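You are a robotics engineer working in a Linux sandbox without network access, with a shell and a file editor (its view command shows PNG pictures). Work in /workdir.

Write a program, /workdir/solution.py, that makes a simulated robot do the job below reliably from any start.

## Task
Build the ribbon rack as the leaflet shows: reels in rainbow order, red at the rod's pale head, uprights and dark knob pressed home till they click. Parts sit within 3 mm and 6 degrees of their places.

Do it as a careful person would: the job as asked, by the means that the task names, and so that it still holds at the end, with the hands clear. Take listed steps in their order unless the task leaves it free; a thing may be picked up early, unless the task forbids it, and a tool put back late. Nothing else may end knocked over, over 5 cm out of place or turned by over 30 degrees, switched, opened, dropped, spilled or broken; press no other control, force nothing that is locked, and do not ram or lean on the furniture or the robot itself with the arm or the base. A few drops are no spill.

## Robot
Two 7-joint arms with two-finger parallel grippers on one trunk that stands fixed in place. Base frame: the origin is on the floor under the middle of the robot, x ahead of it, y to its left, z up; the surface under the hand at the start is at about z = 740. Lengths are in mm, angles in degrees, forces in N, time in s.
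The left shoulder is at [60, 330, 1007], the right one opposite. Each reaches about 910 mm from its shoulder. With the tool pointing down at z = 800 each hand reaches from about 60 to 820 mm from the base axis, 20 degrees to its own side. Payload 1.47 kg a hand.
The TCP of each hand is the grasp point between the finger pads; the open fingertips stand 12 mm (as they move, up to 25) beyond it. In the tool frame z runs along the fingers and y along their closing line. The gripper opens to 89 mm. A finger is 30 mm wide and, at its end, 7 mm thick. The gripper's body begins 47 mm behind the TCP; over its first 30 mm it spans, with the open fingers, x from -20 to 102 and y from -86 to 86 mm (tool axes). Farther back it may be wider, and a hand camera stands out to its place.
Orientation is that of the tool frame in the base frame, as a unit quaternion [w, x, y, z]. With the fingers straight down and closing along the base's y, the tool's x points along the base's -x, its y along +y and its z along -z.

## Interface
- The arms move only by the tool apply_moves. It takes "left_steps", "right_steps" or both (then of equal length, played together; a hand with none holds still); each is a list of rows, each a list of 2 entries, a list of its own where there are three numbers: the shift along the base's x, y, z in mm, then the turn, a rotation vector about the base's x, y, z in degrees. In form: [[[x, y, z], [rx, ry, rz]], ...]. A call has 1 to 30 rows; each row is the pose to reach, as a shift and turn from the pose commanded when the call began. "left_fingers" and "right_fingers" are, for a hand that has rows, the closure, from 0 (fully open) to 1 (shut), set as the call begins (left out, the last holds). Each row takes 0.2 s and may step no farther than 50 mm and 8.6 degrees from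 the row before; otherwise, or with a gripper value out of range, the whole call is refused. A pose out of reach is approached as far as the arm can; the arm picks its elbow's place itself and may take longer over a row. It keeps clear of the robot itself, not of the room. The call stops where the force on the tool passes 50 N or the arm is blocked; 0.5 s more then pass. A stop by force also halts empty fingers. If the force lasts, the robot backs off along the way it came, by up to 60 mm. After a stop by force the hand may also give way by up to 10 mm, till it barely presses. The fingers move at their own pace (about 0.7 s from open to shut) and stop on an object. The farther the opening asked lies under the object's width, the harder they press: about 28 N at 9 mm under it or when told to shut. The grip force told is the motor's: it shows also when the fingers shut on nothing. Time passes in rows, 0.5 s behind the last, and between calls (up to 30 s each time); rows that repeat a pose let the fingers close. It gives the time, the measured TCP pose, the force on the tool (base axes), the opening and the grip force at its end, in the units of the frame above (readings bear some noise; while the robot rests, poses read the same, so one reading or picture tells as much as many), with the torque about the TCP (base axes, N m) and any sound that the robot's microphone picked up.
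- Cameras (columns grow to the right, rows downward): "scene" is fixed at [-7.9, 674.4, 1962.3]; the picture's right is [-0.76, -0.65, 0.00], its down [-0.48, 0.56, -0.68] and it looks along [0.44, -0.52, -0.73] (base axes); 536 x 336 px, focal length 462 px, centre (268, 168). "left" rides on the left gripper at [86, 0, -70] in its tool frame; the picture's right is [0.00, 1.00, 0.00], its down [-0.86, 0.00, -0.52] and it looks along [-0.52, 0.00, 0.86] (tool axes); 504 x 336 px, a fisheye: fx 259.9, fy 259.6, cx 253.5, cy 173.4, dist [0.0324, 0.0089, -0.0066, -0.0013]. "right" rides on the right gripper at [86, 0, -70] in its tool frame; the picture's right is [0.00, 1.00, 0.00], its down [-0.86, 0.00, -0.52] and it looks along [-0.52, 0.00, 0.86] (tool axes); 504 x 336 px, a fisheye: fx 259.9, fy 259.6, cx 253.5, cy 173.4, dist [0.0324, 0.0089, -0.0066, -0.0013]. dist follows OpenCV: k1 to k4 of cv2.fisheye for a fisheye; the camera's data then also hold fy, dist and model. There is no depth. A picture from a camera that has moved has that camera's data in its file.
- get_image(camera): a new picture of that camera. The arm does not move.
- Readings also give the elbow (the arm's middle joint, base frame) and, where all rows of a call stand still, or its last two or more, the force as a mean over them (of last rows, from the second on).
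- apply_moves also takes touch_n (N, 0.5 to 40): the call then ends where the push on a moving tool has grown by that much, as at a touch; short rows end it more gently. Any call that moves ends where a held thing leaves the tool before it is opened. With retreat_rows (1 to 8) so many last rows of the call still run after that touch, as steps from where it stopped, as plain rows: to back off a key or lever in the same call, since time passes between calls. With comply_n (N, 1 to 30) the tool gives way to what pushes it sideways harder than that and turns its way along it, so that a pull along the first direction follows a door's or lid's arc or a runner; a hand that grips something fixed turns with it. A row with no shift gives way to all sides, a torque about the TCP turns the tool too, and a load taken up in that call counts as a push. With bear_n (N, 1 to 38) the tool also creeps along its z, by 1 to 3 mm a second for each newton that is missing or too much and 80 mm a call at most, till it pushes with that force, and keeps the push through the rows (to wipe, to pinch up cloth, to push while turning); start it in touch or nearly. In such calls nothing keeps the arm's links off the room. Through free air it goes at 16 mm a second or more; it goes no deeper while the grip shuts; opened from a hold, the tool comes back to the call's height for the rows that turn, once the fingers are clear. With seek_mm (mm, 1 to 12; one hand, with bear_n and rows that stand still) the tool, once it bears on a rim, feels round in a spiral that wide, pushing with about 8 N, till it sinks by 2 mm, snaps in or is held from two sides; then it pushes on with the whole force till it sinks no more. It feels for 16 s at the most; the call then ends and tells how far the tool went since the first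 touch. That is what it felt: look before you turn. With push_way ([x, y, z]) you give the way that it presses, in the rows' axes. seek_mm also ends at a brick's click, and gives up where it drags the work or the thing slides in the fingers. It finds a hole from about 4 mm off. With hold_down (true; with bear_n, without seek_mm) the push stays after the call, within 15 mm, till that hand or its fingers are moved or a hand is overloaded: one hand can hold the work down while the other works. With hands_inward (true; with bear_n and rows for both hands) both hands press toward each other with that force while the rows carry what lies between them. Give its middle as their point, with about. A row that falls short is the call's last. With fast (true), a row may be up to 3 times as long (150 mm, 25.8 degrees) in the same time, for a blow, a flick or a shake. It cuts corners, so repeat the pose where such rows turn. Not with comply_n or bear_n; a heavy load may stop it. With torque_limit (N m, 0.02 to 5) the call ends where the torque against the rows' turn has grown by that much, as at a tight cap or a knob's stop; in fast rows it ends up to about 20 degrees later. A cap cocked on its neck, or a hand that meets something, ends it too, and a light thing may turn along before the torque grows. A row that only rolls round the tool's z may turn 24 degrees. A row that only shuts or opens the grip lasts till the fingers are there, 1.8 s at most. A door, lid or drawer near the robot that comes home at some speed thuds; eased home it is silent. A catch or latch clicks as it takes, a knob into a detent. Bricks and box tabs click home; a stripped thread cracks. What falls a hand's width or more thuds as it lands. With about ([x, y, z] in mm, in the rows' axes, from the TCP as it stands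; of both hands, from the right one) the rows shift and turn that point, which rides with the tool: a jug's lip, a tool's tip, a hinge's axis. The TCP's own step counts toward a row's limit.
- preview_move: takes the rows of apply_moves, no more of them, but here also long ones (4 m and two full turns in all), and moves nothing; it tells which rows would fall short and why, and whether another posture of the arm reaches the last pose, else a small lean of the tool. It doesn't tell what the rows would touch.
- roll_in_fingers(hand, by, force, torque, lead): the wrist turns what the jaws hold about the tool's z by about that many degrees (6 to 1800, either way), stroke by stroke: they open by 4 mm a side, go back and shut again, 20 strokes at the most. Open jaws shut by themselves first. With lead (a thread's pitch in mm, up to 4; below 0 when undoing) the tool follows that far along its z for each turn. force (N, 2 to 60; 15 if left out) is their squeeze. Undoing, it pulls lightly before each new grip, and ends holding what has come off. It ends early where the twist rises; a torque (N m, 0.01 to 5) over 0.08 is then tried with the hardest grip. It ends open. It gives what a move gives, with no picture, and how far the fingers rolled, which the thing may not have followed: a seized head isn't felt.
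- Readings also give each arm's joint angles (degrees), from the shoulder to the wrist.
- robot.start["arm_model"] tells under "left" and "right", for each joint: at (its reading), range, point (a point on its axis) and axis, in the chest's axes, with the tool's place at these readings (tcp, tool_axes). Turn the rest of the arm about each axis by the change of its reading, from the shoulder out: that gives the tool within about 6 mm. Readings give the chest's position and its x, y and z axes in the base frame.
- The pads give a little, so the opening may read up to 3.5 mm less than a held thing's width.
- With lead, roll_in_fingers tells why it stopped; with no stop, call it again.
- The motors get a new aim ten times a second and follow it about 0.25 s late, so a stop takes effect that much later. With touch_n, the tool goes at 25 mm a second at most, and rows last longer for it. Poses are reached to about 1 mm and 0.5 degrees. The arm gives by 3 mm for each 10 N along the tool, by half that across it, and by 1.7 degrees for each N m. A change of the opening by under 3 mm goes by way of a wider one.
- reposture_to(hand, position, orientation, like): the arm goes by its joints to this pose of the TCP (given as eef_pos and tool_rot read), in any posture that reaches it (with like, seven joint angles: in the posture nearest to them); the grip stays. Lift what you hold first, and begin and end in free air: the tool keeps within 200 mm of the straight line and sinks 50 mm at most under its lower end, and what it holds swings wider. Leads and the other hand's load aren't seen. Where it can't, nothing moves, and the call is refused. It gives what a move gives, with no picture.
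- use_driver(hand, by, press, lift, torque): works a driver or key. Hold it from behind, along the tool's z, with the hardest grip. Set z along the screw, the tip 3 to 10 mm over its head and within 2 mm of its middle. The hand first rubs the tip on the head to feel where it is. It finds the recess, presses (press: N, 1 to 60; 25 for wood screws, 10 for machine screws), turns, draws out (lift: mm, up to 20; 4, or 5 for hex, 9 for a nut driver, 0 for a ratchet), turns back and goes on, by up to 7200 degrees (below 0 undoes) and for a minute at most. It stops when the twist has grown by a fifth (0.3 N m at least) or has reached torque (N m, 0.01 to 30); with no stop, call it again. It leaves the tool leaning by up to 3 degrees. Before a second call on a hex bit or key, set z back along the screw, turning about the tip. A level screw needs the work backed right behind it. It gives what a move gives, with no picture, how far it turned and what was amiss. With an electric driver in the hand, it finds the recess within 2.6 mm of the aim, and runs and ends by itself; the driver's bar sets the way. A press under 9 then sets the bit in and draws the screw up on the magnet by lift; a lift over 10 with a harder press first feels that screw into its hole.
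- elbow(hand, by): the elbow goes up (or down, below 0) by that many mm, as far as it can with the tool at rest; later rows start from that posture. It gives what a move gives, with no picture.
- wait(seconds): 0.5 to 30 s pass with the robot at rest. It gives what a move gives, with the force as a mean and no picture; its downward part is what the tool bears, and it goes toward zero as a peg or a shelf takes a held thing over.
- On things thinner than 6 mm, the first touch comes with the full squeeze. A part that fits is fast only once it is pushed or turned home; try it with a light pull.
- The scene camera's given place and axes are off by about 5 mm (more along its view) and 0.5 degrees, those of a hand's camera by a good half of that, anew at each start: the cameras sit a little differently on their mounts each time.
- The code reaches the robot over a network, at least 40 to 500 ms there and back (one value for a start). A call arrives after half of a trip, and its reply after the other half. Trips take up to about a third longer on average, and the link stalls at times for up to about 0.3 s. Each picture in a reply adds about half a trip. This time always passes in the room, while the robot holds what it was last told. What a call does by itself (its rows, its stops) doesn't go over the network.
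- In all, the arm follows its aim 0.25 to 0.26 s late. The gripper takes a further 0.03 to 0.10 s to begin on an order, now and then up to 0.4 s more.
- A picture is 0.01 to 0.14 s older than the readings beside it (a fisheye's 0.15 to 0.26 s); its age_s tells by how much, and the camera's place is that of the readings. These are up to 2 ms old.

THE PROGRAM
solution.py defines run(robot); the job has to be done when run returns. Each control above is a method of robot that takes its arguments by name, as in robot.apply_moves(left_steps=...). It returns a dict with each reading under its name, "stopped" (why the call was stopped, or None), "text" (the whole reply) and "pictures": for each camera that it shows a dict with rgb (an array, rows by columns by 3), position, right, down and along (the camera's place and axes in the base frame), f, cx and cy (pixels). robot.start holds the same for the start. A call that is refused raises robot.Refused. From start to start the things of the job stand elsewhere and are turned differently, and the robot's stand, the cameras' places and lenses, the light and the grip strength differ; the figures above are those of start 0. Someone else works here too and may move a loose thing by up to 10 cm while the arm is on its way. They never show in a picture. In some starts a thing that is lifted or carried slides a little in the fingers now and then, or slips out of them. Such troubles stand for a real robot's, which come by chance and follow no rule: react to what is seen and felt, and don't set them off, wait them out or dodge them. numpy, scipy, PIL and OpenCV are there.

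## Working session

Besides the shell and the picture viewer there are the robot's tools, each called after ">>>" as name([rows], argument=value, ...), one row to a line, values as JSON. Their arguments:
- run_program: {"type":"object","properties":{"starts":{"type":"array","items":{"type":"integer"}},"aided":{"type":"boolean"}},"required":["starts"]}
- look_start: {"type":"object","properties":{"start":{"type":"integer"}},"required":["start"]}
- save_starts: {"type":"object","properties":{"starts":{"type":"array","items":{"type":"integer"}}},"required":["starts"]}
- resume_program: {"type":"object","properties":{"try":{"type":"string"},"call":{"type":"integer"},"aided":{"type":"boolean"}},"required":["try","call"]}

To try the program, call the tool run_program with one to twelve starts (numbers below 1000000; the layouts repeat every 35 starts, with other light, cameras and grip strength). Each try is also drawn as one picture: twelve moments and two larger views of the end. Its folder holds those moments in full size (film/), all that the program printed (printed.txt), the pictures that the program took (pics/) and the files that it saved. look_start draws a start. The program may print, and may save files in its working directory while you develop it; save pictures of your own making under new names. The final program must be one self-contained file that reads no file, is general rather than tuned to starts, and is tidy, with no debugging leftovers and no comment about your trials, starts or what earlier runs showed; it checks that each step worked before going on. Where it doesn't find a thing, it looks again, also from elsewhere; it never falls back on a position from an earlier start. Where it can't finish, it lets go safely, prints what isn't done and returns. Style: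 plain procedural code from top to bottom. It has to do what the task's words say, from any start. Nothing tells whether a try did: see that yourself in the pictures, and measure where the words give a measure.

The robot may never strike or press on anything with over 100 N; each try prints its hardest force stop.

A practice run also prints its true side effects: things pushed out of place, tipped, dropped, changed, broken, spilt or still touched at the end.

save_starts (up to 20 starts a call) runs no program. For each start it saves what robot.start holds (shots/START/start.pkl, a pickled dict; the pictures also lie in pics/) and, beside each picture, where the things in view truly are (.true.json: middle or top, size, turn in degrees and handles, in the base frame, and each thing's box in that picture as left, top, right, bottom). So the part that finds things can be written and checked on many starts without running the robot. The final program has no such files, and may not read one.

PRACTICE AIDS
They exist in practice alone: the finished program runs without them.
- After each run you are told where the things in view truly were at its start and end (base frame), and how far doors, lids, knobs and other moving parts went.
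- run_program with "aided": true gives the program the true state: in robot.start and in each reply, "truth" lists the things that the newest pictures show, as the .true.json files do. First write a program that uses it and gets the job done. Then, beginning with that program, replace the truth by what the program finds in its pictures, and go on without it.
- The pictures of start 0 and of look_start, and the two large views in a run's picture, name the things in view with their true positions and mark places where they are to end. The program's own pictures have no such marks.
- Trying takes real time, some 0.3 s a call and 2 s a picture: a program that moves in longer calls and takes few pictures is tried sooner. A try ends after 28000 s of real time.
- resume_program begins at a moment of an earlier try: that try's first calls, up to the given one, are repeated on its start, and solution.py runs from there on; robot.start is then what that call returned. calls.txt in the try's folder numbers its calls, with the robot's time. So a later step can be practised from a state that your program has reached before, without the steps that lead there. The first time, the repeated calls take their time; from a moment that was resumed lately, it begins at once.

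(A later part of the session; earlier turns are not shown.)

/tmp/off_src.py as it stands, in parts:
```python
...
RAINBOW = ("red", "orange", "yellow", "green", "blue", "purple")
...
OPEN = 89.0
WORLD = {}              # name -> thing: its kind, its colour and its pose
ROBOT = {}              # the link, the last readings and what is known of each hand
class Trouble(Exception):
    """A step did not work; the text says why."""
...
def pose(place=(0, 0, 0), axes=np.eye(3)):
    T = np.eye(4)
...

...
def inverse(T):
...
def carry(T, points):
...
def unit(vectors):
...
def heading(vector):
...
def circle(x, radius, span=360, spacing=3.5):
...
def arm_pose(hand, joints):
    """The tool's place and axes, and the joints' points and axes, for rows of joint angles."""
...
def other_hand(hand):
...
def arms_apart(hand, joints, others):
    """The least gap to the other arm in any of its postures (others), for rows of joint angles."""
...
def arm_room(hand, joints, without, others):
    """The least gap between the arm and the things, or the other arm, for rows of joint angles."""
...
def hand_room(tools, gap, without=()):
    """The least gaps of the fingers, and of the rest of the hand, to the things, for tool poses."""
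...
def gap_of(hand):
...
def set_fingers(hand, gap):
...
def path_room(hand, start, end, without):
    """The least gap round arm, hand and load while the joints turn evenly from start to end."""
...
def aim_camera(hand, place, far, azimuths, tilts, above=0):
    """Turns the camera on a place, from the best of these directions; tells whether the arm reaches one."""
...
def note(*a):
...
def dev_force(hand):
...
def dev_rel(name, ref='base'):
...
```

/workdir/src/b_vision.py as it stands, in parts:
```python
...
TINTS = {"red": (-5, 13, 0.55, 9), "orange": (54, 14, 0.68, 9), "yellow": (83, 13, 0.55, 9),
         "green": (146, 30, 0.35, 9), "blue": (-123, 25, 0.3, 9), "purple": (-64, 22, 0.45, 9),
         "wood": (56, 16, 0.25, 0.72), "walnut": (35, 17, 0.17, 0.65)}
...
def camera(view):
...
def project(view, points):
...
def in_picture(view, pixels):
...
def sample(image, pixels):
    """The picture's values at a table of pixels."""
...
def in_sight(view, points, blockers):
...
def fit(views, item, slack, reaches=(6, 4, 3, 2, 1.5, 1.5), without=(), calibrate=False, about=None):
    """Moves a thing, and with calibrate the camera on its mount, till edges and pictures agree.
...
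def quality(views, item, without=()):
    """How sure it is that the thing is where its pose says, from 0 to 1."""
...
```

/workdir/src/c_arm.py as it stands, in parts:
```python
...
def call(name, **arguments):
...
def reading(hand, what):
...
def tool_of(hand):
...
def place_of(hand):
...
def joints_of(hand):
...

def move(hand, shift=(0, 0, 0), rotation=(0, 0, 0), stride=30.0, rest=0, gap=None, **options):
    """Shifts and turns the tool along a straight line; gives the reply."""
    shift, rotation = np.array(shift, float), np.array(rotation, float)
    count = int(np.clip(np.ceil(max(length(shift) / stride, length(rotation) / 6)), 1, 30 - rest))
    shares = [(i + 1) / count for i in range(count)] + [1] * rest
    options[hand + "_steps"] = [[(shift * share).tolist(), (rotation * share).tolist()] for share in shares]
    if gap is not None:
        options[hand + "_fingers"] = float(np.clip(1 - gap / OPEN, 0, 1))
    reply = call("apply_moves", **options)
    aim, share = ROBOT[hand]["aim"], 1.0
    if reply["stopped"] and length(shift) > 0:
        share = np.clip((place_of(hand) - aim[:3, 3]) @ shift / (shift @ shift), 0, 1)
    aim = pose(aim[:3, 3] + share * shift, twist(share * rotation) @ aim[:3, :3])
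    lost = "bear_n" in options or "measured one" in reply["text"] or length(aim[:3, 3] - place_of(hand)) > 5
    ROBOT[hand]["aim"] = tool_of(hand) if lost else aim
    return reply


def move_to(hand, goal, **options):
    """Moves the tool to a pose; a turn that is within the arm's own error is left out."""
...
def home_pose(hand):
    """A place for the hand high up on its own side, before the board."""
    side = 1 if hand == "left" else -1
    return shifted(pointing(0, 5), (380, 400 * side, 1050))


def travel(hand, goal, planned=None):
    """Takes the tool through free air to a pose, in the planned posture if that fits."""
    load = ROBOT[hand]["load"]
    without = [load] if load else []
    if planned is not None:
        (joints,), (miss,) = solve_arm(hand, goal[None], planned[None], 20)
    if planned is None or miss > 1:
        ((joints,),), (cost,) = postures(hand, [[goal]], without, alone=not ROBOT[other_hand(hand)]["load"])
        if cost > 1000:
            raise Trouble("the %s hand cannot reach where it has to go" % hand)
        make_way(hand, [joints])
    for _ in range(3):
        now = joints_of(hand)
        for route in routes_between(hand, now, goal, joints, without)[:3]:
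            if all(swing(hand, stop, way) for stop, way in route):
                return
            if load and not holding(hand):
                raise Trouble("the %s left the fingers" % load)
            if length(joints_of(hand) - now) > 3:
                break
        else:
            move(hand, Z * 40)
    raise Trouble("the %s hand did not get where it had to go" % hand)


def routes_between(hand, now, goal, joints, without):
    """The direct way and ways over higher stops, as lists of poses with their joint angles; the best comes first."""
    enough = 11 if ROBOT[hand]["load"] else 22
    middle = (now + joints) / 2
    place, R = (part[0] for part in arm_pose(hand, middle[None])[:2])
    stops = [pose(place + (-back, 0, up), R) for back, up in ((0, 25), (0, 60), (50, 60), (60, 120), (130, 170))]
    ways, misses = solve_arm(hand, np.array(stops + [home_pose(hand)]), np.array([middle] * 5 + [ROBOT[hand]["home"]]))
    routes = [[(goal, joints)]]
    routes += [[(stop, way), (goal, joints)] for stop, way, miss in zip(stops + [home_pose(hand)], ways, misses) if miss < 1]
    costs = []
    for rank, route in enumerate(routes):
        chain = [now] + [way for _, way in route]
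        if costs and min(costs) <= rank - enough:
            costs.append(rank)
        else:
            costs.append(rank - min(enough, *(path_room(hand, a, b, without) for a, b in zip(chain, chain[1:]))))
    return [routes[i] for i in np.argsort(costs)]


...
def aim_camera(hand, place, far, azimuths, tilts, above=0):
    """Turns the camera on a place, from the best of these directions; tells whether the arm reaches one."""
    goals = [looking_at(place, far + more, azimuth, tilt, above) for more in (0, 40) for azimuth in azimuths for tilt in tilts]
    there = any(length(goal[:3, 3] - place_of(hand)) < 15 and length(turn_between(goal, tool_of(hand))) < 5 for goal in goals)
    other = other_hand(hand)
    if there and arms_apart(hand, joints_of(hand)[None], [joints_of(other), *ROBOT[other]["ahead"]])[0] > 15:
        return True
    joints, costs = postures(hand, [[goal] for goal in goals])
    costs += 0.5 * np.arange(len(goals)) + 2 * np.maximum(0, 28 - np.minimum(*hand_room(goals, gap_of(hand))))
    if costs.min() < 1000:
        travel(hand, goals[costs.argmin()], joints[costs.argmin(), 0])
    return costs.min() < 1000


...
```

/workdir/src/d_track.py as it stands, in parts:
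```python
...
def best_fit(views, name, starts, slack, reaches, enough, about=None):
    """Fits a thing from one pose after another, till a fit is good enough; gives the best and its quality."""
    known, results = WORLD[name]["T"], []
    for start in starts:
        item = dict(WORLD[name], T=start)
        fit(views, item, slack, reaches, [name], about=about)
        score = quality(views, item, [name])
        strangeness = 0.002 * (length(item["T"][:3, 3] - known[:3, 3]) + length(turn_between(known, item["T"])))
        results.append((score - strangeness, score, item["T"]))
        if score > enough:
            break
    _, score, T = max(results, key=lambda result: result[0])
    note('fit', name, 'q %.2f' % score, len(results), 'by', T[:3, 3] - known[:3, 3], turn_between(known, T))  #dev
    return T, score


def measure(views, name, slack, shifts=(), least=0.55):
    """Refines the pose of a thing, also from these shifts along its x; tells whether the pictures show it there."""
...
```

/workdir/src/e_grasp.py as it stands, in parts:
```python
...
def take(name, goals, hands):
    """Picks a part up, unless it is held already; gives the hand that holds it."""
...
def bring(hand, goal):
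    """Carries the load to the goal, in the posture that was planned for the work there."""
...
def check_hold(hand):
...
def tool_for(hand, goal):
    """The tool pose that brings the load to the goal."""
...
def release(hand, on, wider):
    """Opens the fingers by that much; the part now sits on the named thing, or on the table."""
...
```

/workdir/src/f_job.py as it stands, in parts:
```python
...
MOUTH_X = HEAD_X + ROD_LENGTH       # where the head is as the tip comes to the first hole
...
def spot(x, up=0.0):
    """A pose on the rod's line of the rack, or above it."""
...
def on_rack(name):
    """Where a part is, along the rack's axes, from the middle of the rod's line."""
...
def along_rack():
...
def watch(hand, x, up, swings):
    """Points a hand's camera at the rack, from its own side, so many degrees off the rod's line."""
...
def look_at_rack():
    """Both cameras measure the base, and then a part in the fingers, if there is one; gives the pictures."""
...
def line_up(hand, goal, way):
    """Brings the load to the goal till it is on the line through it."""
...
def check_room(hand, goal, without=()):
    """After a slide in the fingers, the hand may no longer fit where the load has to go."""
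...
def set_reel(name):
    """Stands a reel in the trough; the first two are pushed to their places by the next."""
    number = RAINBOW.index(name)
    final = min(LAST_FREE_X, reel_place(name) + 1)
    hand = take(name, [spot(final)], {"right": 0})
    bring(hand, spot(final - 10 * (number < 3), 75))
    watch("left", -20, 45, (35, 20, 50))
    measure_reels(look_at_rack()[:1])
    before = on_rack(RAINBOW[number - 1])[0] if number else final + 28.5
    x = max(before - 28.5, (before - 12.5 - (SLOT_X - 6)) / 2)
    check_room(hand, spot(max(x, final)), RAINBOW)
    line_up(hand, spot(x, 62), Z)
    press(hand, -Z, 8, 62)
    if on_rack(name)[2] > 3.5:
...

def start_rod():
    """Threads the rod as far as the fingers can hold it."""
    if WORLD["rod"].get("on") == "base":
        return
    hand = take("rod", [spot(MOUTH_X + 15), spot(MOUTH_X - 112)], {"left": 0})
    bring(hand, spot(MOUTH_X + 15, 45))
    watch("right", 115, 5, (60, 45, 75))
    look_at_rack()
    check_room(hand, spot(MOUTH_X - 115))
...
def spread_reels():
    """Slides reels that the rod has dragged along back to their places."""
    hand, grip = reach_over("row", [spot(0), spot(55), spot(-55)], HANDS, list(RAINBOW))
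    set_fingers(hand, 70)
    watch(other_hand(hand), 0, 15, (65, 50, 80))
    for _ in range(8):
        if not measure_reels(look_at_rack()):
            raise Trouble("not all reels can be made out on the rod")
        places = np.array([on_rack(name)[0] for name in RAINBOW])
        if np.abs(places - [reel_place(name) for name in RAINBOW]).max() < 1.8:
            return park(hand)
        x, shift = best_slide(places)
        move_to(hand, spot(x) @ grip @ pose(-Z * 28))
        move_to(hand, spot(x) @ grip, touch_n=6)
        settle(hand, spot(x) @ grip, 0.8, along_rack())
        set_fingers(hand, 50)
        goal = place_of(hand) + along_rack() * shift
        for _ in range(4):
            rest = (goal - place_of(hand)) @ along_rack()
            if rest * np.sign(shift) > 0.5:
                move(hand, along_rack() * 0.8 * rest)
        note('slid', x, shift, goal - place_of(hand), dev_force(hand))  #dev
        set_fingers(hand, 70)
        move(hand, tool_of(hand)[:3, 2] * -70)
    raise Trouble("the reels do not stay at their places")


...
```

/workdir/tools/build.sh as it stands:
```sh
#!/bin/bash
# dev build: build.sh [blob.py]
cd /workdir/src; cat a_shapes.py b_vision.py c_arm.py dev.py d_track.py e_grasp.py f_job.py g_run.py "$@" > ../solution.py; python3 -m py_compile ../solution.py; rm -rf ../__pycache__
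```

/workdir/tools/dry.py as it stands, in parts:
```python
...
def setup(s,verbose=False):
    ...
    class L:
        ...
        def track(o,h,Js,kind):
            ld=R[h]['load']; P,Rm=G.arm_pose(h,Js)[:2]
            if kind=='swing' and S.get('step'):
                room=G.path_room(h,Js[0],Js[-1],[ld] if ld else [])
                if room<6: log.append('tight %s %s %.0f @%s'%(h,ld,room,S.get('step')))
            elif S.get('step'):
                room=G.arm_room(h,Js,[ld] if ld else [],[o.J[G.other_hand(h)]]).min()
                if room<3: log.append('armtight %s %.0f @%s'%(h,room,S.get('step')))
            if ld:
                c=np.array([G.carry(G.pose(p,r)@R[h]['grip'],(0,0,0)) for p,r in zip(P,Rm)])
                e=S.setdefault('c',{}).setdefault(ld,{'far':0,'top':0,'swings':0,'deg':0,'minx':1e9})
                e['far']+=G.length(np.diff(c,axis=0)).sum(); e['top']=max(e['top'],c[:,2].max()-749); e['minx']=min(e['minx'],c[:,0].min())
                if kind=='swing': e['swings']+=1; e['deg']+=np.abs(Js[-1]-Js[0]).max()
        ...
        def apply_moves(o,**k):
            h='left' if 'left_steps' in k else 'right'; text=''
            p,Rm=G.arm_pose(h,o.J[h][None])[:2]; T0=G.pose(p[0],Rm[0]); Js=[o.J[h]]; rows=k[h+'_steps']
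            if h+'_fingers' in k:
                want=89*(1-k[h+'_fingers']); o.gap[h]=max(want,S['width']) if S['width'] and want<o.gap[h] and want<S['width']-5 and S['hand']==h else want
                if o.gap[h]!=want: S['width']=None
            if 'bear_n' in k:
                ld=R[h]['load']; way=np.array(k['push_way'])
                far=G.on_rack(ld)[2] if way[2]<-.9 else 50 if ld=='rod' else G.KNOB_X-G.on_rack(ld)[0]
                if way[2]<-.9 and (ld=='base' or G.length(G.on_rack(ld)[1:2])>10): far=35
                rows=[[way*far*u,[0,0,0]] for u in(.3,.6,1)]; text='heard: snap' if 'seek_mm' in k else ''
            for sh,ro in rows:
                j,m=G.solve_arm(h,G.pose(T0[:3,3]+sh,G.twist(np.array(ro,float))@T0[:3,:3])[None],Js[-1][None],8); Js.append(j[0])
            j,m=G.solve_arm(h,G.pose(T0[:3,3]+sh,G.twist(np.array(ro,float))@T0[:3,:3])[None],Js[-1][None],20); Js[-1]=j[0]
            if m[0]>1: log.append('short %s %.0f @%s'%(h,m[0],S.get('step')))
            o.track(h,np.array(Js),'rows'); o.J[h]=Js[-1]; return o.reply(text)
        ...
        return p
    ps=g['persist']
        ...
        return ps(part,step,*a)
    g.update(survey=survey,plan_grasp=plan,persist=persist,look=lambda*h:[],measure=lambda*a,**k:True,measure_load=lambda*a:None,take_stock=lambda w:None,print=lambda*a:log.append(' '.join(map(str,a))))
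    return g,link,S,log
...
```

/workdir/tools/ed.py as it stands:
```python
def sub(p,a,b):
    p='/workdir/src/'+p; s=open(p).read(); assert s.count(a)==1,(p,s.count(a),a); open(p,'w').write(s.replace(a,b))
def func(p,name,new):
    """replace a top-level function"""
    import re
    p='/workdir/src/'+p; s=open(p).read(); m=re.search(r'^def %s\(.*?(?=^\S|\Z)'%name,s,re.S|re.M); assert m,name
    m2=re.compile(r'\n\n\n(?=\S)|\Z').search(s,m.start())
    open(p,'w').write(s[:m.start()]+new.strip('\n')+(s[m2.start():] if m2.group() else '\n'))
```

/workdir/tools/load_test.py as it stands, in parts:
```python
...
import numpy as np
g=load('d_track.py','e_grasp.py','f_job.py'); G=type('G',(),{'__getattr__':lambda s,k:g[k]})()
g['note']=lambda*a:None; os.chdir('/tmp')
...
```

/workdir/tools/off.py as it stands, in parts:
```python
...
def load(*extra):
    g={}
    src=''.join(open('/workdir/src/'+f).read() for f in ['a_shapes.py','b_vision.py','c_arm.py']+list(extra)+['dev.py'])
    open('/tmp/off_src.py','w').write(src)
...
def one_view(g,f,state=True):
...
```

```bash
cd /workdir; python3 - <<'E'
import sys; sys.path.insert(0,'tools')
from ed import *
func('f_job.py','start_rod','''
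def thread_rod(hand):
    """Pushes the rod in lightly; the hand circles a little, so that the tip finds each hole. Tells whether it went in."""
    across = WORLD["base"]["T"][:3, 1:3]
    aim = tool_for(hand, spot(MOUTH_X, 1.2))[:3, 3]
    for _ in range(8):
        far = on_rack("rod")[0] - (MOUTH_X - 112)
        if far < 5:
            return True
        angles = np.radians(60) * np.arange(int(np.clip(far / 2.5, 6, 28)))
        circling = np.r_[1.5 * np.c_[np.cos(angles), np.sin(angles)], np.zeros((2, 2))]
        play(hand, [(across @ way, np.zeros(3)) for way in circling + (aim - place_of(hand)) @ across],
             bear_n=4, push_way=(-along_rack()).tolist())
        ROBOT[hand]["aim"] = tool_of(hand)
        note('thread', dev_rel('rod'), dev_force(hand))  #dev
        check_hold(hand)
        aim = aim + 0.3 * across @ (reading(hand, "wrist_force") @ across)
    return False


def start_rod():
    """Threads the rod as far as the fingers can hold it."""
    if WORLD["rod"].get("on") == "base":
        return
    hand = take("rod", [spot(MOUTH_X + 15), spot(MOUTH_X - 112)], {"left": 0})
    bring(hand, spot(MOUTH_X + 15, 45))
    watch("right", 115, 5, (60, 45, 75))
    look_at_rack()
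    check_room(hand, spot(MOUTH_X - 115))
    move_to(hand, tool_for(hand, spot(MOUTH_X + 12, 1)))
    look_at_rack()
    line_up(hand, spot(MOUTH_X + 4, 1), along_rack())
    if not thread_rod(hand):
        move(hand, along_rack() * (MOUTH_X + 15 - on_rack("rod")[0]), stride=10)
        raise Trouble("the rod does not go through the holes")
    release(hand, "base", 40)
    move(hand, Z * 55)
''')
sub('c_arm.py','''def move(hand, shift=(0, 0, 0), rotation=(0, 0, 0), stride=30.0, rest=0, gap=None, **options):''','''def play(hand, rows, gap=None, **options):
    """Sends rows of shifts and turns, and maybe an opening of the fingers, to one hand; gives the reply."""
    options[hand + "_steps"] = np.array(rows).tolist()
    if gap is not None:
        options[hand + "_fingers"] = float(np.clip(1 - gap / OPEN, 0, 1))
    return call("apply_moves", **options)


def move(hand, shift=(0, 0, 0), rotation=(0, 0, 0), stride=30.0, rest=0, **options):''')
sub('c_arm.py','''    options[hand + "_steps"] = [[(shift * share).tolist(), (rotation * share).tolist()] for share in shares]
    if gap is not None:
        options[hand + "_fingers"] = float(np.clip(1 - gap / OPEN, 0, 1))
    reply = call("apply_moves", **options)
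''','''    reply = play(hand, [(shift * share, rotation * share) for share in shares], **options)
''')
sub('f_job.py','hand = take(name, [spot(final)], {"right": 0})\n    bring(hand, spot(final - 10 * (number < 3), 75))','above = spot(final - 10 * (number < 3), 75)\n    hand = take(name, [above, spot(final)], {"right": 0})\n    bring(hand, above)')
E
cat > tools/reel_test.py <<'E'
import sys,re; sys.path.insert(0,'/workdir/tools')
from off import *
import numpy as np
g=load('d_track.py','e_grasp.py','f_job.py'); G=type('G',(),{'__getattr__':lambda s,k:g[k]})()
g['note']=lambda*a:None; os.chdir('/tmp')
exec(open('/workdir/tools/reel_new.py').read(),g)
from scipy.spatial.transform import Rotation
E1=[];E2=[]
for d in sorted(glob.glob('/workdir/runs/%s*'%sys.argv[1])):
    fs=sorted(glob.glob(d+'/v*.pkl'))
    for a,b in zip(fs,fs[1:]):
        if int(b[-7:-4])!=int(a[-7:-4])+1: continue
        p=pickle.load(open(b,'rb')); st=p['state']
        names=[n for n in G.RAINBOW if st['world'].get(n,{}).get('on')=='base']
        fin=st['world'].get('knob',{}).get('on')=='base'
        if not names or (sys.argv[2]=='fin')!=fin or not fin and st['robot']['right']['load'] not in G.RAINBOW: continue
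        V=[one_view(g,a),one_view(g,b)]
        for w in G.WORLD.values(): w['T']=G.pose(w['T'][:3,3],Rotation.from_matrix(w['T'][:3,:3]).as_matrix())
        if not G.measure(V,'base',G.LEVEL): continue
        tr={t['name']:np.array(t['centre']) for t in list(pickle.load(open(a,'rb'))['truth'])+list(p['truth'])}
        if 'ribbon rack base' not in tr: continue
        true=np.array([(tr.get(n+' ribbon reel',np.full(3,np.nan))-tr['ribbon rack base'])@G.along_rack() for n in names])
        if not fin: V=V[:1]
        ok=G.measure_reels(V); x=np.array([G.on_rack(n)[0] for n in names])
        print(d[-7:],b[-7:-4],ok,x,'err',(x-true).round(1),flush=True); E1+=list(x-true)
E1=np.array(E1); print(np.nanmean(E1),np.nanstd(E1),np.nanmax(np.abs(E1)))
E
cat > tools/reel_new.py <<'E'
def far_rim(view, name, xs):
    """For places along the rack, how well the reel's colour ends where its rim away from the camera would be."""
    eye = carry(inverse(spot(0)), camera(view)[:3, 3])
    away = np.sign(on_rack(name)[0] - eye[0])
    ring = circle(0, 28, spacing=1.5)[:, :3]
    ring = ring[unit(ring) @ unit(eye * (0, 1, 1)) > 0.6]
    steps = np.arange(-3, 3.1, 0.25)
    line = np.arange(xs[0] - 3, xs[-1] + 3.1, 0.25) + 12.5 * away
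    points = carry(spot(0), ring[:, None] + line[:, None] * X)
    pixels = project(view, points)
    seen = (in_picture(view, pixels).all(1) & in_sight(view, points[:, ::8].reshape(-1, 3), []).reshape(len(ring), -1).all(1))
    if not seen.any(): return np.zeros(len(xs))
    hue, tolerance, least, _ = TINTS[name]
    way = np.radians(view["hue"] - hue)
    likeness = np.exp(-0.5 * (np.angle(np.exp(1j*way),deg=True) / (1.3*tolerance)) ** 2) * np.clip(view["strength"] / least,0,1)
    profile = sample(likeness.astype(np.float32), pixels[seen]).sum(0) / len(ring)
    kernel = -away*np.sign(steps)*np.exp(-0.5*(steps/1.5)**2); kernel/=np.abs(kernel).sum()/2
    return np.correlate(profile, kernel)

def measure_reels(views):
    names = [name for name in RAINBOW[::-1] if WORLD[name].get("on") == "base"]
    ok=[]
    for name in names:
        xs = on_rack(name)[0] + np.arange(-10, 10.1, 0.25)
        scores = sum(far_rim(view, name, xs) for view in views)
        WORLD[name]["T"] = spot(xs[scores.argmax()])
        ok.append(round(float(scores.max()),1))
    return min(ok)
E
export OMP_NUM_THREADS=1 OPENBLAS_NUM_THREADS=1; python3 tools/reel_test.py 016 fin
```

```text
_start0 332 0.5 [ 60.88  35.05   9.46 -14.95 -39.61 -65.72] err [-0.1 -0.9 -1.5 -0.9 -0.6 -1.7]
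_start0 343 0.4 [ 64.79  39.04  13.28 -12.28 -39.36 -65.63] err [-0.2 -0.9 -1.7 -1.2 -0.3 -1.6]
_start0 351 0.8 [ 65.62  38.54  13.83 -12.29 -38.38 -64.73] err [ 0.7 -1.4 -1.1 -1.2  0.7 -0.7]
start10 327 0.5 [ 62.65  35.9   12.15 -14.64 -38.61 -63.15] err [ 1.7 -0.1  1.2 -0.6  0.4  0.8]
start10 338 0.6 [ 65.9   39.44  15.37 -12.44 -38.54 -63.71] err [1.9 0.4 1.4 1.6 0.5 0.3]
start10 346 0.6 [ 65.55  38.19  12.34 -13.28 -39.42 -64.04] err [ 1.5 -0.8 -1.7  0.7 -0.4 -0. ]
_start2 432 0.6 [ 60.36  33.87  10.12 -16.43 -41.43 -65.59] err [-0.1 -1.3 -0.7 -1.1 -0.8 -0.8]
_start2 443 0.6 [ 65.89  38.93  15.35 -11.58 -39.55 -65.7 ] err [ 0.5 -1.3 -0.6 -1.3  1.1 -0.9]
_start2 452 0.5 [ 65.34  38.53  14.62 -12.28 -38.09 -64.24] err [-0.1 -1.7 -1.3 -2.   0.4 -0.4]
_start2 460 0.6 [ 66.71  39.45  14.1  -12.16 -38.5  -65.09] err [ 1.3 -0.8 -1.8 -1.9  0.  -1.3]
_start2 466 0.6 [ 66.46  39.45  15.6  -10.91 -38.   -63.84] err [ 1.  -0.8 -0.3 -0.7  0.5 -0. ]
_start2 474 0.6 [ 66.71  39.2   14.35 -12.16 -38.5  -65.34] err [ 1.3 -1.1 -1.6 -1.9  0.  -1.5]
_start2 480 0.6 [ 65.71  38.95  15.1  -11.41 -38.25 -64.09] err [ 0.3 -1.3 -0.8 -1.2  0.3 -0.3]
_start2 488 0.6 [ 66.71  39.2   14.35 -12.16 -38.5  -65.09] err [ 1.3 -1.1 -1.6 -1.9  0.  -1.3]
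_start2 494 0.6 [ 65.96  39.2   15.1  -11.41 -38.25 -64.09] err [ 0.5 -1.1 -0.8 -1.2  0.3 -0.3]
_start2 502 0.6 [ 66.71  39.45  14.35 -12.16 -38.5  -64.84] err [ 1.3 -0.8 -1.6 -1.9  0.  -1. ]
_start2 508 0.6 [ 66.96  39.95  16.1  -10.66 -37.75 -63.84] err [ 1.5 -0.3  0.2 -0.4  0.8 -0. ]
_start3 328 0.6 [ 61.45  35.95   9.9  -14.57 -39.35 -65.31] err [ 0.4 -0.1 -1.1 -0.6 -0.4 -1.3]
_start3 337 0.7 [ 61.96  36.59  10.97 -13.49 -38.79 -65.16] err [-0.  -0.4 -1.  -0.5 -0.8 -1.2]
_start3 347 0.6 [ 64.63  37.94  10.83 -13.17 -38.4  -65.28] err [ 0.6 -1.1 -1.2 -0.2 -0.4 -1.3]
_start3 355 0.6 [ 65.02  37.92  11.04 -14.24 -38.86 -64.08] err [ 1.  -1.1 -1.  -1.2 -0.9 -0.1]
_start5 414 0.5 [ 63.01  36.21  12.38 -14.12 -38.66 -63.42] err [ 1.  -0.8  0.4 -1.1  0.3  0.6]
_start5 428 0.6 [ 67.22  41.07  17.12 -12.28 -38.61 -63.59] err [ 0.2 -0.9  0.1  0.7  0.4  0.4]
_start5 436 0.8 [ 67.59  40.78  14.28 -12.62 -38.99 -64.07] err [ 0.6 -1.2 -2.7  0.4  0.  -0.1]
_start9 331 0.6 [ 60.13  33.62   9.97 -16.48 -40.66 -65.18] err [ 1.1 -0.4  0.9 -0.5  0.4  0.9]
_start9 341 0.6 [ 64.94  38.66  14.67 -11.8  -38.89 -65.14] err [ 0.9 -0.4  0.6 -0.8  2.1  0.9]
_start9 351 0.5 [ 65.66  39.72  15.76 -10.71 -36.95 -64.58] err [-0.4 -1.3 -0.3 -1.7  2.1  1.4]
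_start9 361 0.7 [ 67.24  40.39  15.37 -11.3  -37.28 -64.61] err [ 1.2  1.4  1.4 -0.3  1.8  1.5]
_start9 368 0.7 [ 66.36  39.77  13.65 -12.04 -38.12 -64.84] err [ 0.3  0.8 -0.3 -1.   0.9  1.2]
-0.23697218046459276 1.0044090380768596 2.7206990400797935
```

```bash
cd /workdir; cat >> tools/reel_new.py <<'E'
_mr=measure_reels
def measure_reels(views):
    ok=_mr(views)
    names = [name for name in RAINBOW[::-1] if WORLD[name].get("on") == "base"]
    for _ in range(2):
        for name in names:
            fit(views, WORLD[name], (1, 0.2, 0.3, 0.001, 0.1, 0.1), (2.5, 1.5, 1.5), [name])
    return ok, round(min(quality(views,WORLD[n],[n]) for n in names),2)
E
export OMP_NUM_THREADS=1 OPENBLAS_NUM_THREADS=1; python3 tools/reel_test.py 016 fin | grep -v "start2 4[6-9]"; python3 tools/reel_test.py 016_start[035] part
```

```text
_start0 332 (0.5, 0.75) [ 60.05  35.2    9.9  -15.31 -39.53 -64.55] err [-0.9 -0.8 -1.1 -1.3 -0.5 -0.5]
_start0 343 (0.4, 0.76) [ 64.25  39.29  14.1  -11.56 -39.37 -64.43] err [-0.7 -0.7 -0.9 -0.5 -0.3 -0.4]
_start0 351 (0.8, 0.79) [ 64.54  39.61  13.41 -11.6  -38.81 -65.02] err [-0.4 -0.3 -1.5 -0.6  0.2 -1. ]
start10 327 (0.5, 0.67) [ 61.35  35.61  10.93 -13.74 -38.03 -63.25] err [ 0.4 -0.4 -0.1  0.3  1.   0.8]
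start10 338 (0.6, 0.72) [ 64.99  38.72  13.99 -12.79 -37.93 -64.05] err [ 1.  -0.3 -0.   1.2  1.1 -0. ]
start10 346 (0.6, 0.72) [ 64.58  39.37  13.11 -13.57 -38.78 -63.99] err [ 0.6  0.4 -0.9  0.4  0.2  0. ]
_start2 432 (0.6, 0.72) [ 58.58  33.4    8.55 -15.87 -41.31 -65.57] err [-1.9 -1.8 -2.3 -0.5 -0.7 -0.7]
_start2 443 (0.6, 0.7) [ 63.96  38.45  14.   -10.92 -40.55 -65.55] err [-1.5 -1.8 -1.9 -0.7  0.1 -0.7]
_start2 452 (0.5, 0.73) [ 63.99  38.42  13.65 -11.43 -38.8  -64.54] err [-1.4 -1.8 -2.3 -1.2 -0.3 -0.7]
_start2 502 (0.6, 0.77) [ 65.09  40.05  14.65 -11.26 -38.5  -64.05] err [-0.3 -0.2 -1.3 -1.   0.  -0.2]
_start2 508 (0.6, 0.7) [ 64.66  39.19  14.41 -10.37 -38.61 -63.84] err [-0.8 -1.1 -1.5 -0.1 -0.1 -0. ]
_start3 328 (0.6, 0.73) [ 60.73  35.83  10.63 -14.79 -39.35 -64.3 ] err [-0.3 -0.2 -0.4 -0.8 -0.4 -0.3]
_start3 337 (0.7, 0.78) [ 61.4   36.44  11.26 -13.93 -38.91 -64.51] err [-0.6 -0.6 -0.7 -0.9 -0.9 -0.5]
_start3 347 (0.6, 0.75) [ 63.91  38.98  11.29 -13.69 -38.34 -64.41] err [-0.1 -0.  -0.7 -0.7 -0.3 -0.4]
_start3 355 (0.6, 0.78) [ 63.94  39.06  11.18 -13.79 -38.42 -63.83] err [-0.1  0.1 -0.8 -0.8 -0.4  0.2]
_start5 414 (0.5, 0.76) [ 61.12  35.8   11.19 -13.33 -38.37 -63.57] err [-0.9 -1.2 -0.8 -0.3  0.6  0.4]
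_start5 428 (0.6, 0.8) [ 65.58  40.34  16.14 -13.11 -38.49 -63.58] err [-1.4 -1.7 -0.9 -0.1  0.5  0.4]
_start5 436 (0.8, 0.8) [ 66.77  41.79  15.55 -13.22 -38.62 -63.96] err [-0.2 -0.2 -1.4 -0.2  0.4  0. ]
_start9 331 (0.6, 0.72) [ 58.66  33.46   8.84 -15.64 -40.18 -65.32] err [-0.4 -0.6 -0.2  0.4  0.8  0.7]
_start9 341 (0.6, 0.73) [ 63.6   38.27  13.57 -11.01 -40.19 -65.33] err [-0.4 -0.8 -0.5 -0.   0.8  0.7]
_start9 351 (0.5, 0.7) [ 64.69  39.67  14.99  -9.64 -38.38 -63.95] err [-1.4 -1.4 -1.  -0.6  0.6  2.1]
_start9 361 (0.7, 0.75) [ 66.61  40.33  13.77 -10.66 -37.78 -65.16] err [ 0.6  1.3 -0.2  0.4  1.3  0.9]
_start9 368 (0.7, 0.71) [ 66.44  39.67  13.74 -11.4  -38.48 -65.54] err [ 0.4  0.7 -0.3 -0.4  0.6  0.5]
-0.457304413289664 0.7697989850900188 2.2871080932156858
_start0 141 (0.4, 0.38) [22.69] err [7.7]
_start0 168 (0.2, 0.42) [39.11 23.28] err [ 1.1 10.3]
_start0 193 (0.4, 0.63) [65.   39.96 14.74] err [1.  1.  1.8]
_start0 216 (0.4, 0.57) [ 64.91  39.82  14.43 -12.39] err [0.9 0.9 0.5 1.7]
_start0 241 (0.3, 0.72) [ 64.35  39.29  14.08 -13.16 -38.44] err [0.4 0.3 0.1 0.9 0.6]
_start3 131 (0.4, 0.32) [23.39] err [8.4]
_start3 162 (0.2, 0.47) [38.88 23.27] err [-0.1  9.3]
_start3 187 (0.4, 0.69) [64.5  39.31 13.82] err [1.5 1.3 0.8]
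_start3 212 (0.4, 0.72) [ 64.3   39.28  14.03 -11.62] err [1.3 1.3 1.  1.4]
_start3 238 (0.3, 0.73) [ 64.09  39.2   14.06 -11.85 -37.34] err [1.1 1.2 1.1 1.2 0.7]
_start5 151 (0.4, 0.38) [22.02] err [7.]
_start5 182 (0.1, 0.45) [39.29 23.88] err [-0.7  8.9]
_start5 209 (0.3, 0.75) [63.9  38.83 13.34] err [0.9 0.8 0.3]
_start5 234 (0.3, 0.74) [ 64.    38.96  13.22 -11.95] err [1.  1.  0.2 0. ]
_start5 261 (0.3, 0.76) [ 63.99  38.98  13.14 -12.11 -37.63] err [ 1.   1.   0.1 -0.1  0.4]
1.8327604679873337 2.728681472797716 10.328457688600224
```

```bash
cd /workdir; cp tools/reel_new.py tools/reel_colour.py; cat > tools/reel_new.py <<'E'
def measure_reels(views):
    names = [name for name in RAINBOW[::-1] if WORLD[name].get("on") == "base"]
    for shifts, without in ((range(-8, 9, 2), names), ((0, -2, 2), [])):
        sc=[]
        for name in names:
            x = on_rack(name)[0]
            res=[]
            for s in shifts:
                item = dict(WORLD[name], T=spot(x+s))
                fit(views, item, (1.5, 0.2, 0.3, 0.001, 0.1, 0.1), (2.5, 1.5), [name])
                res.append((quality(views,item,[name]),item["T"]))
            q,WORLD[name]["T"]=max(res,key=lambda r:r[0]); sc.append(q)
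    return round(min(sc),2)
E
export OMP_NUM_THREADS=1 OPENBLAS_NUM_THREADS=1; time python3 tools/reel_test.py 016 fin | grep -v "start2 4[6-9]" | cut -c1-17,62-
```

```text
_start0 332 0.75 err [-0.9 -0.2 -1.  -1.3 -0.7 -0.1]
_start0 343 0.76 err [-0.7 -0.7 -0.8 -0.5 -0.3 -0.1]
_start0 351 0.8 [rr [-0.4 -0.1 -1.6 -0.6  0.1 -1.1]
start10 327 0.69 err [-0.1 -0.4  0.1  0.4  1.  -0.1]
start10 338 0.71 err [-0.3 -0.4 -0.2  1.2  1.1 -0. ]
start10 346 0.73 err [0.7 0.6 0.2 0.4 0.2 0.1]
_start2 432 0.72 err [-2.1 -1.7 -2.4 -0.4 -0.1 -0.7]
_start2 443 0.71 err [-1.9 -1.7 -2.  -0.7  0.1 -0.8]
_start2 452 0.74 err [-1.7 -1.4 -2.4 -1.1 -2.3 -0.7]
_start2 502 0.77 err [-0.6 -0.2 -1.5 -0.9 -0.3 -0.2]
_start2 508 0.7 [rr [-0.9 -1.1 -1.6 -0.2 -0.1 -0. ]
_start3 328 0.73 err [-0.3 -0.2 -0.6 -0.8 -0.3 -0.1]
_start3 337 0.78 err [-0.6  0.4 -0.8 -1.  -0.9 -0. ]
_start3 347 0.75 err [-0.1  0.1 -0.7 -0.7 -0.3 -0.1]
_start3 355 0.77 err [-0.   0.1 -0.5 -0.5 -0.4 -0.1]
_start5 414 0.76 err [-0.9 -1.1 -0.9 -0.3  0.7  0.4]
_start5 428 0.8 [rr [-1.7 -1.7 -1.  -0.1  0.5  0.4]
_start5 436 0.8 [rr [-0.2 -0.2 -1.5 -0.2  0.4  0. ]
_start9 331 0.75 err [-0.5 -0.4 -0.3  0.3  0.8  0.6]
_start9 341 0.73 err [-0.9 -0.8 -0.5  0.1  0.8  0.7]
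_start9 351 0.77 err [-1.5 -1.4 -0.9 -0.7  0.6  0.3]
_start9 361 0.77 err [-0.2 -0.5 -0.3  0.4  0.7  2.6]
_start9 368 0.72 err [ 0.3  0.8  0.4 -0.4  0.7  0.5]
-0.49862680931108
real	2m56.252s
user	2m55.503s
sys	0m0.195s
```

```bash
cd /workdir; python3 - <<'E'
import sys; sys.path.insert(0,'tools')
from ed import *
func('f_job.py','measure_reels','''
def measure_reels(views):
    """Measures how far along the trough the reels stand; tells whether the pictures show them all."""
    names = [name for name in RAINBOW[::-1] if WORLD[name].get("on") == "base"]
    for shifts in (range(-8, 9, 2), (0, -2, 2)):
        scores = []
        for name in names:
            starts = [spot(on_rack(name)[0] + shift) for shift in shifts]
            T, score = best_fit(views, name, starts, (1.5, 0.2, 0.3, 0.001, 0.1, 0.1), (2.5, 1.5), 1.0)
            scores.append(score)
            if score > 0.5:
                WORLD[name]["T"] = T
    note('reels', np.array([on_rack(name)[0] for name in names[::-1]]), np.array(scores[::-1]))  #dev
    return min(scores, default=1) > 0.5
''')
sub('f_job.py','''    for _ in range(8):
        if not measure_reels(look_at_rack()):''','''    for tolerance in np.linspace(1.5, 2.4, 8):
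        if not measure_reels(look_at_rack()):''')
sub('f_job.py','.max() < 1.8:','.max() < tolerance:')
sub('d_track.py',"    note('fit', name,","    enough < 1 and note('fit', name,")
E
echo > tools/reel_new.py; export OMP_NUM_THREADS=1 OPENBLAS_NUM_THREADS=1; time python3 tools/reel_test.py 016_start[03] part; python3 tools/dry.py 0 29 34
```

```text
_start0 141 True [14.74] err [-0.2]
_start0 168 True [39.1  14.28] err [1.1 1.3]
_start0 193 True [64.98 40.01 14.87] err [1.  1.1 1.9]
_start0 216 True [ 64.88  39.72  14.57 -12.62] err [0.9 0.8 0.6 1.4]
_start0 241 True [ 64.33  39.31  14.26 -13.15 -38.27] err [0.4 0.3 0.3 0.9 0.8]
_start3 131 True [14.48] err [-0.5]
_start3 162 True [38.87 13.81] err [-0.1 -0.2]
_start3 187 True [64.41 39.31 13.61] err [1.4 1.3 0.6]
_start3 212 True [ 64.22  39.16  14.16 -11.64] err [1.2 1.2 1.2 1.4]
_start3 238 True [ 64.02  39.22  14.16 -11.82 -37.35] err [1.  1.2 1.2 1.2 0.6]
0.8420380497987501 0.5579434242219363 1.915955759912439
real	0m16.631s
user	0m16.360s
sys	0m0.100s
Traceback (most recent call last):
  File "/workdir/tools/dry.py", line 78, in <module>
    g,link,S,log=setup(s); t=time.time(); g['run'](link)
                                          ~~~~~~~~^^^^^^
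  File "/tmp/off_src.py", line 1744, in run
    persist(*steps[0])
    ~~~~~~~^^^^^^^^^^^
  File "/workdir/tools/dry.py", line 72, in persist
    return ps(part,step,*a)
  File "/tmp/off_src.py", line 1710, in persist
    return step(*arguments)
  File "/tmp/off_src.py", line 1503, in set_reel
    measure_reels(look_at_rack()[:1])
    ~~~~~~~~~~~~~^^^^^^^^^^^^^^^^^^^^
  File "/tmp/off_src.py", line 1487, in measure_reels
    T, score = best_fit(views, name, starts, (1.5, 0.2, 0.3, 0.001, 0.1, 0.1), (2.5, 1.5), 1.0)
               ~~~~~~~~^^^^^^^^^^^^^^^^^^^^^^^^^^^^^^^^^^^^^^^^^^^^^^^^^^^^^^^^^^^^^^^^^^^^^^^^
  File "/tmp/off_src.py", line 992, in best_fit
    fit(views, item, slack, reaches, [name], about=about)
    ~~~^^^^^^^^^^^^^^^^^^^^^^^^^^^^^^^^^^^^^^^^^^^^^^^^^^
  File "/tmp/off_src.py", line 403, in fit
    hand = ROBOT[views[0]["hand"]]
                 ~~~~~^^^
IndexError: list index out of range
```

```bash
cd /workdir; python3 - <<'E'
p='tools/dry.py'; s=open(p).read()
s=s.replace("measure_load=lambda*a:None,","measure_load=lambda*a:None,measure_reels=lambda*a:True,")
s=s.replace("""if room<6: log.append('tight %s %s %.0f @%s'%(h,ld,room,S.get('step')))""","""if room<6: log.append('tight %s %s %.0f (arms %.0f, ends %s) @%s'%(h,ld,room,G.arms_apart(h,Js,[o.J[G.other_hand(h)]]).min(),G.arms_apart(h,Js[[0,-1]],[o.J[G.other_hand(h)]]).round(),S.get('step')))""")
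s=s.replace("""            h='left' if 'left_steps' in k else 'right'; text=''""","""            h='left' if 'left_steps' in k else 'right'; text=''""")
s=s.replace("50 if ld=='rod' else","min(50,2*len(rows)) if ld=='rod' else")
open(p,'w').write(s)
E
export OMP_NUM_THREADS=1 OPENBLAS_NUM_THREADS=1; (python3 tools/dry.py 0 29 & python3 tools/dry.py 18 34; wait) | grep -vE "^(upright|reel|rod|knob)"
```

```text
0 35s [] cost>35: {'upright 1': 36} high: {} swings 57
18 45s ['tight right red 3 (arms 366, ends [378. 366.]) @set_reel red', 'tight right None -3 (arms 317, ends [485. 317.]) @spread_reels base', 'tight right None -4 (arms 428, ends [428. 455.]) @check_rack base'] cost>35: {} high: {} swings 61
29 26s ['tight right None -4 (arms 49, ends [ 49. 542.]) @fit_upright upright 1', 'tight right None -24 (arms -13, ends [503.  46.]) @spread_reels base', 'tight right None -4 (arms 170, ends [170. 455.]) @check_rack base'] cost>35: {} high: {} swings 55
34 29s ['tight right None -4 (arms 49, ends [ 49. 534.]) @fit_upright upright 1', 'tight right None -6 (arms 28, ends [483.  55.]) @spread_reels base', 'tight right None -7 (arms 434, ends [434. 455.]) @check_rack base'] cost>35: {} high: {} swings 57
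```

```bash
cd /workdir; cat > tools/dry_dbg.py <<'E'
import sys; sys.path.insert(0,'/workdir/tools')
from dry import *
s=int(sys.argv[1]); g,link,S,log=setup(s); G=type('G',(),{'__getattr__':lambda s,k:g[k]})()
rb=g['routes_between']
def f(hand,now,goal,joints,without):
    R=rb(hand,now,goal,joints,without); ch=[now]+[w for _,w in R[0]]
    room=min(G.path_room(hand,a,b,without) for a,b in zip(ch,ch[1:]))
    if room<8 or np.abs(now-joints).max()>170:
        print(S.get('step'),hand,'room %.0f'%room,len(R[0]),now.round(),'->',joints.round(),goal[:3,3].round())
        for a,b in zip(ch,ch[1:]):
            J=np.linspace(a,b,16)[1:-1]; tools=[G.pose(p,r) for p,r in zip(*G.arm_pose(hand,J)[:2])]
            for n in G.WORLD:
                wo=set(G.WORLD)-{n}; r=min(G.arm_room(hand,J,wo,[G.ROBOT[G.other_hand(hand)]['home']]).min(),np.min(G.hand_room(tools,G.gap_of(hand),wo)))
                if r<8 and n not in without: print('      ',n,round(r))
    return R
g['routes_between']=f; g['run'](link)
E
export OMP_NUM_THREADS=1 OPENBLAS_NUM_THREADS=1; (python3 tools/dry_dbg.py 29 > /tmp/a.txt & python3 tools/dry_dbg.py 18 >/tmp/b.txt; wait); cat /tmp/a.txt; echo; cat /tmp/b.txt; python3 -c "
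import pickle;s=pickle.load(open('shots/0/start.pkl','rb'));print(s['arm_model']['right']['range'])"
```

```text
None right room 30 1 [  30.   -4.    0.  114.    0.   70. -149.] -> [ 19. -24.  -0. 132. -12.  46.  25.] [ 500. -210. 1080.]
fit_upright upright 1 right room -4 1 [ 32.  42.   6.  98. -29. -15.  18.] -> [-13. -34.   0. 135.   1.  74. -13.] [ 380. -400. 1050.]
       walls -4
set_reel red right room 24 2 [  47.   19.  -12.  120.  135.   18. -141.] -> [ 32.  20.  -6. 120. -49.  54. 133.] [ 552. -228.  835.]
spread_reels base left room 27 1 [ -11.   50.    0.   59.   33.   79. -136.] -> [16. 36. -5. 79.  4. 65. 78.] [678. 194. 894.]
spread_reels base right room -24 1 [-13. -34.   0. 135.   1.  74. -13.] -> [ 76.  54. -25.  72. -44.  50. 103.] [546. 222. 873.]
       walls -1
check_rack base right room -4 1 [ 50.  25.  -0. 106. -67.  34. 101.] -> [-13. -34.   0. 135.   1.  74. -13.] [ 380. -400. 1050.]
       walls -4

None right room 30 1 [  46.  -15.  -19.  120.   -5.   74. -152.] -> [ 19. -24.  -0. 132. -12.  46.  25.] [ 500. -210. 1080.]
set_reel red right room 30 2 [  16.   24.    3.  113.   87.   39. -124.] -> [ 21.  31.   4. 101. -45.  66. 131.] [ 602. -229.  834.]
set_reel red right room 3 2 [ 21.  29.   4. 101. -44.  68. 129.] -> [31. 55. -0. 57. 44. 53. 99.] [663. 158. 891.]
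spread_reels base right room -3 2 [-13. -34.   0. 135.   1.  74. -13.] -> [ 56.  30.  -6. 105. -92.  31. 121.] [530. 147. 873.]
       walls -3
check_rack base right room -4 2 [ 47.  19.  -2. 117. -99.  29. 123.] -> [-13. -34.   0. 135.   1.  74. -13.] [ 380. -400. 1050.]
       walls -4
[[-175.0, 175.0], [-116.0, 118.0], [-175.0, 175.0], [-3.0, 181.0], [-175.0, 175.0], [-95.0, 178.0], [-175.0, 175.0]]
```

```bash
cd /workdir; python3 - <<'E'
import sys; sys.path.insert(0,'tools')
from ed import *
sub('c_arm.py','(380, 400 * side, 1050)','(380, 355 * side, 1050)')
sub('c_arm.py','for route in routes_between(hand, now, goal, joints, without)[:3]:','for _, route in routes_between(hand, now, goal, joints, without)[:3]:')
sub('c_arm.py','''    """The direct way and ways over higher stops, as lists of poses with their joint angles; the best comes first."""''','''    """The direct way and ways over higher stops: for each a cost, and its poses with their joint angles; the best first."""''')
sub('c_arm.py','''        if costs and min(costs) <= rank - enough:
            costs.append(rank)
        else:
            costs.append(rank - min(enough, *(path_room(hand, a, b, without) for a, b in zip(chain, chain[1:]))))
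    return [routes[i] for i in np.argsort(costs)]''','''        if costs and min(costs) <= rank:
            costs.append(rank + enough)
        else:
            costs.append(rank + max(0, *(enough - path_room(hand, a, b, without) for a, b in zip(chain, chain[1:]))))
    return [(costs[i], routes[i]) for i in np.argsort(costs)]''')
sub('c_arm.py','''    if costs.min() < 1000:
        travel(hand, goals[costs.argmin()], joints[costs.argmin(), 0])
    return costs.min() < 1000
''','''    best = (1000, None)
    for i in np.argsort(costs):
        if costs[i] + 3 < best[0]:
            way_cost = routes_between(hand, joints_of(hand), goals[i], joints[i, 0], [])[0][0]
            best = min(best, (costs[i] + way_cost + 1000 * (way_cost > 24), i), key=lambda option: option[0])
    if best[0] < 1000:
        travel(hand, goals[best[1]], joints[best[1], 0])
    return best[0] < 1000
''')
E
sed -i 's/for _,w in R\[0\]\]/for _,w in R[0][1]]/' tools/dry_dbg.py
export OMP_NUM_THREADS=1 OPENBLAS_NUM_THREADS=1; (python3 tools/dry.py 0 29 3 7 & python3 tools/dry.py 18 34 15 11; wait) | grep -vE "^(upright|reel|rod|knob)"
```

```text
0 36s [] cost>35: {'upright 1': 36} high: {} swings 57
18 43s ['tight right red 3 (arms 324, ends [337. 324.]) @set_reel red'] cost>35: {} high: {} swings 59
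29 35s ['Trouble with the base: the right hand cannot look at the rack', 'Not done: spread_reels (base), check_rack (base); the right hand cannot look at the rack.'] cost>35: {} high: {} swings 54
34 32s [] cost>35: {} high: {} swings 55
3 42s [] cost>35: {} high: {} swings 52
15 46s [] cost>35: {} high: {'blue': (2, 302)} swings 54
7 38s [] cost>35: {} high: {} swings 55
11 37s [] cost>35: {} high: {} swings 57
```

```bash
cd /workdir; python3 - <<'E'
import sys; sys.path.insert(0,'tools')
from ed import *
func('f_job.py','watch','''
def watch(hand, x, up, swings):
    """Points a hand's camera at the rack, from its own side; if it can, so many degrees off the rod's line."""
    side = 1 if hand == "left" else -1
    if gap_of(hand) < 80:
        set_fingers(hand, OPEN)
    ROBOT[hand]["ahead"] = []
    for far, angles in ((215, swings), (295, swings), (250, (40, 20, 60, 0, 80, 100))):
        azimuths = [heading(-side * along_rack()) + side * angle for angle in angles]
        if aim_camera(hand, spot(x, up)[:3, 3], far, azimuths, (55, 45), 18):
            return
    raise Trouble("the %s hand cannot look at the rack" % hand)
''')
E
export OMP_NUM_THREADS=1 OPENBLAS_NUM_THREADS=1; (python3 tools/dry.py 29 1 4 & python3 tools/dry.py 13 6 14; wait) | grep -vE "^(upright|reel|rod|knob)"; tools/build.sh
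```

```text
29 30s [] cost>35: {} high: {} swings 55
13 31s [] cost>35: {} high: {} swings 53
1 37s [] cost>35: {} high: {'yellow': (2, 216)} swings 59
6 43s [] cost>35: {} high: {} swings 53
4 31s [] cost>35: {} high: {} swings 54
14 39s [] cost>35: {} high: {} swings 60
```

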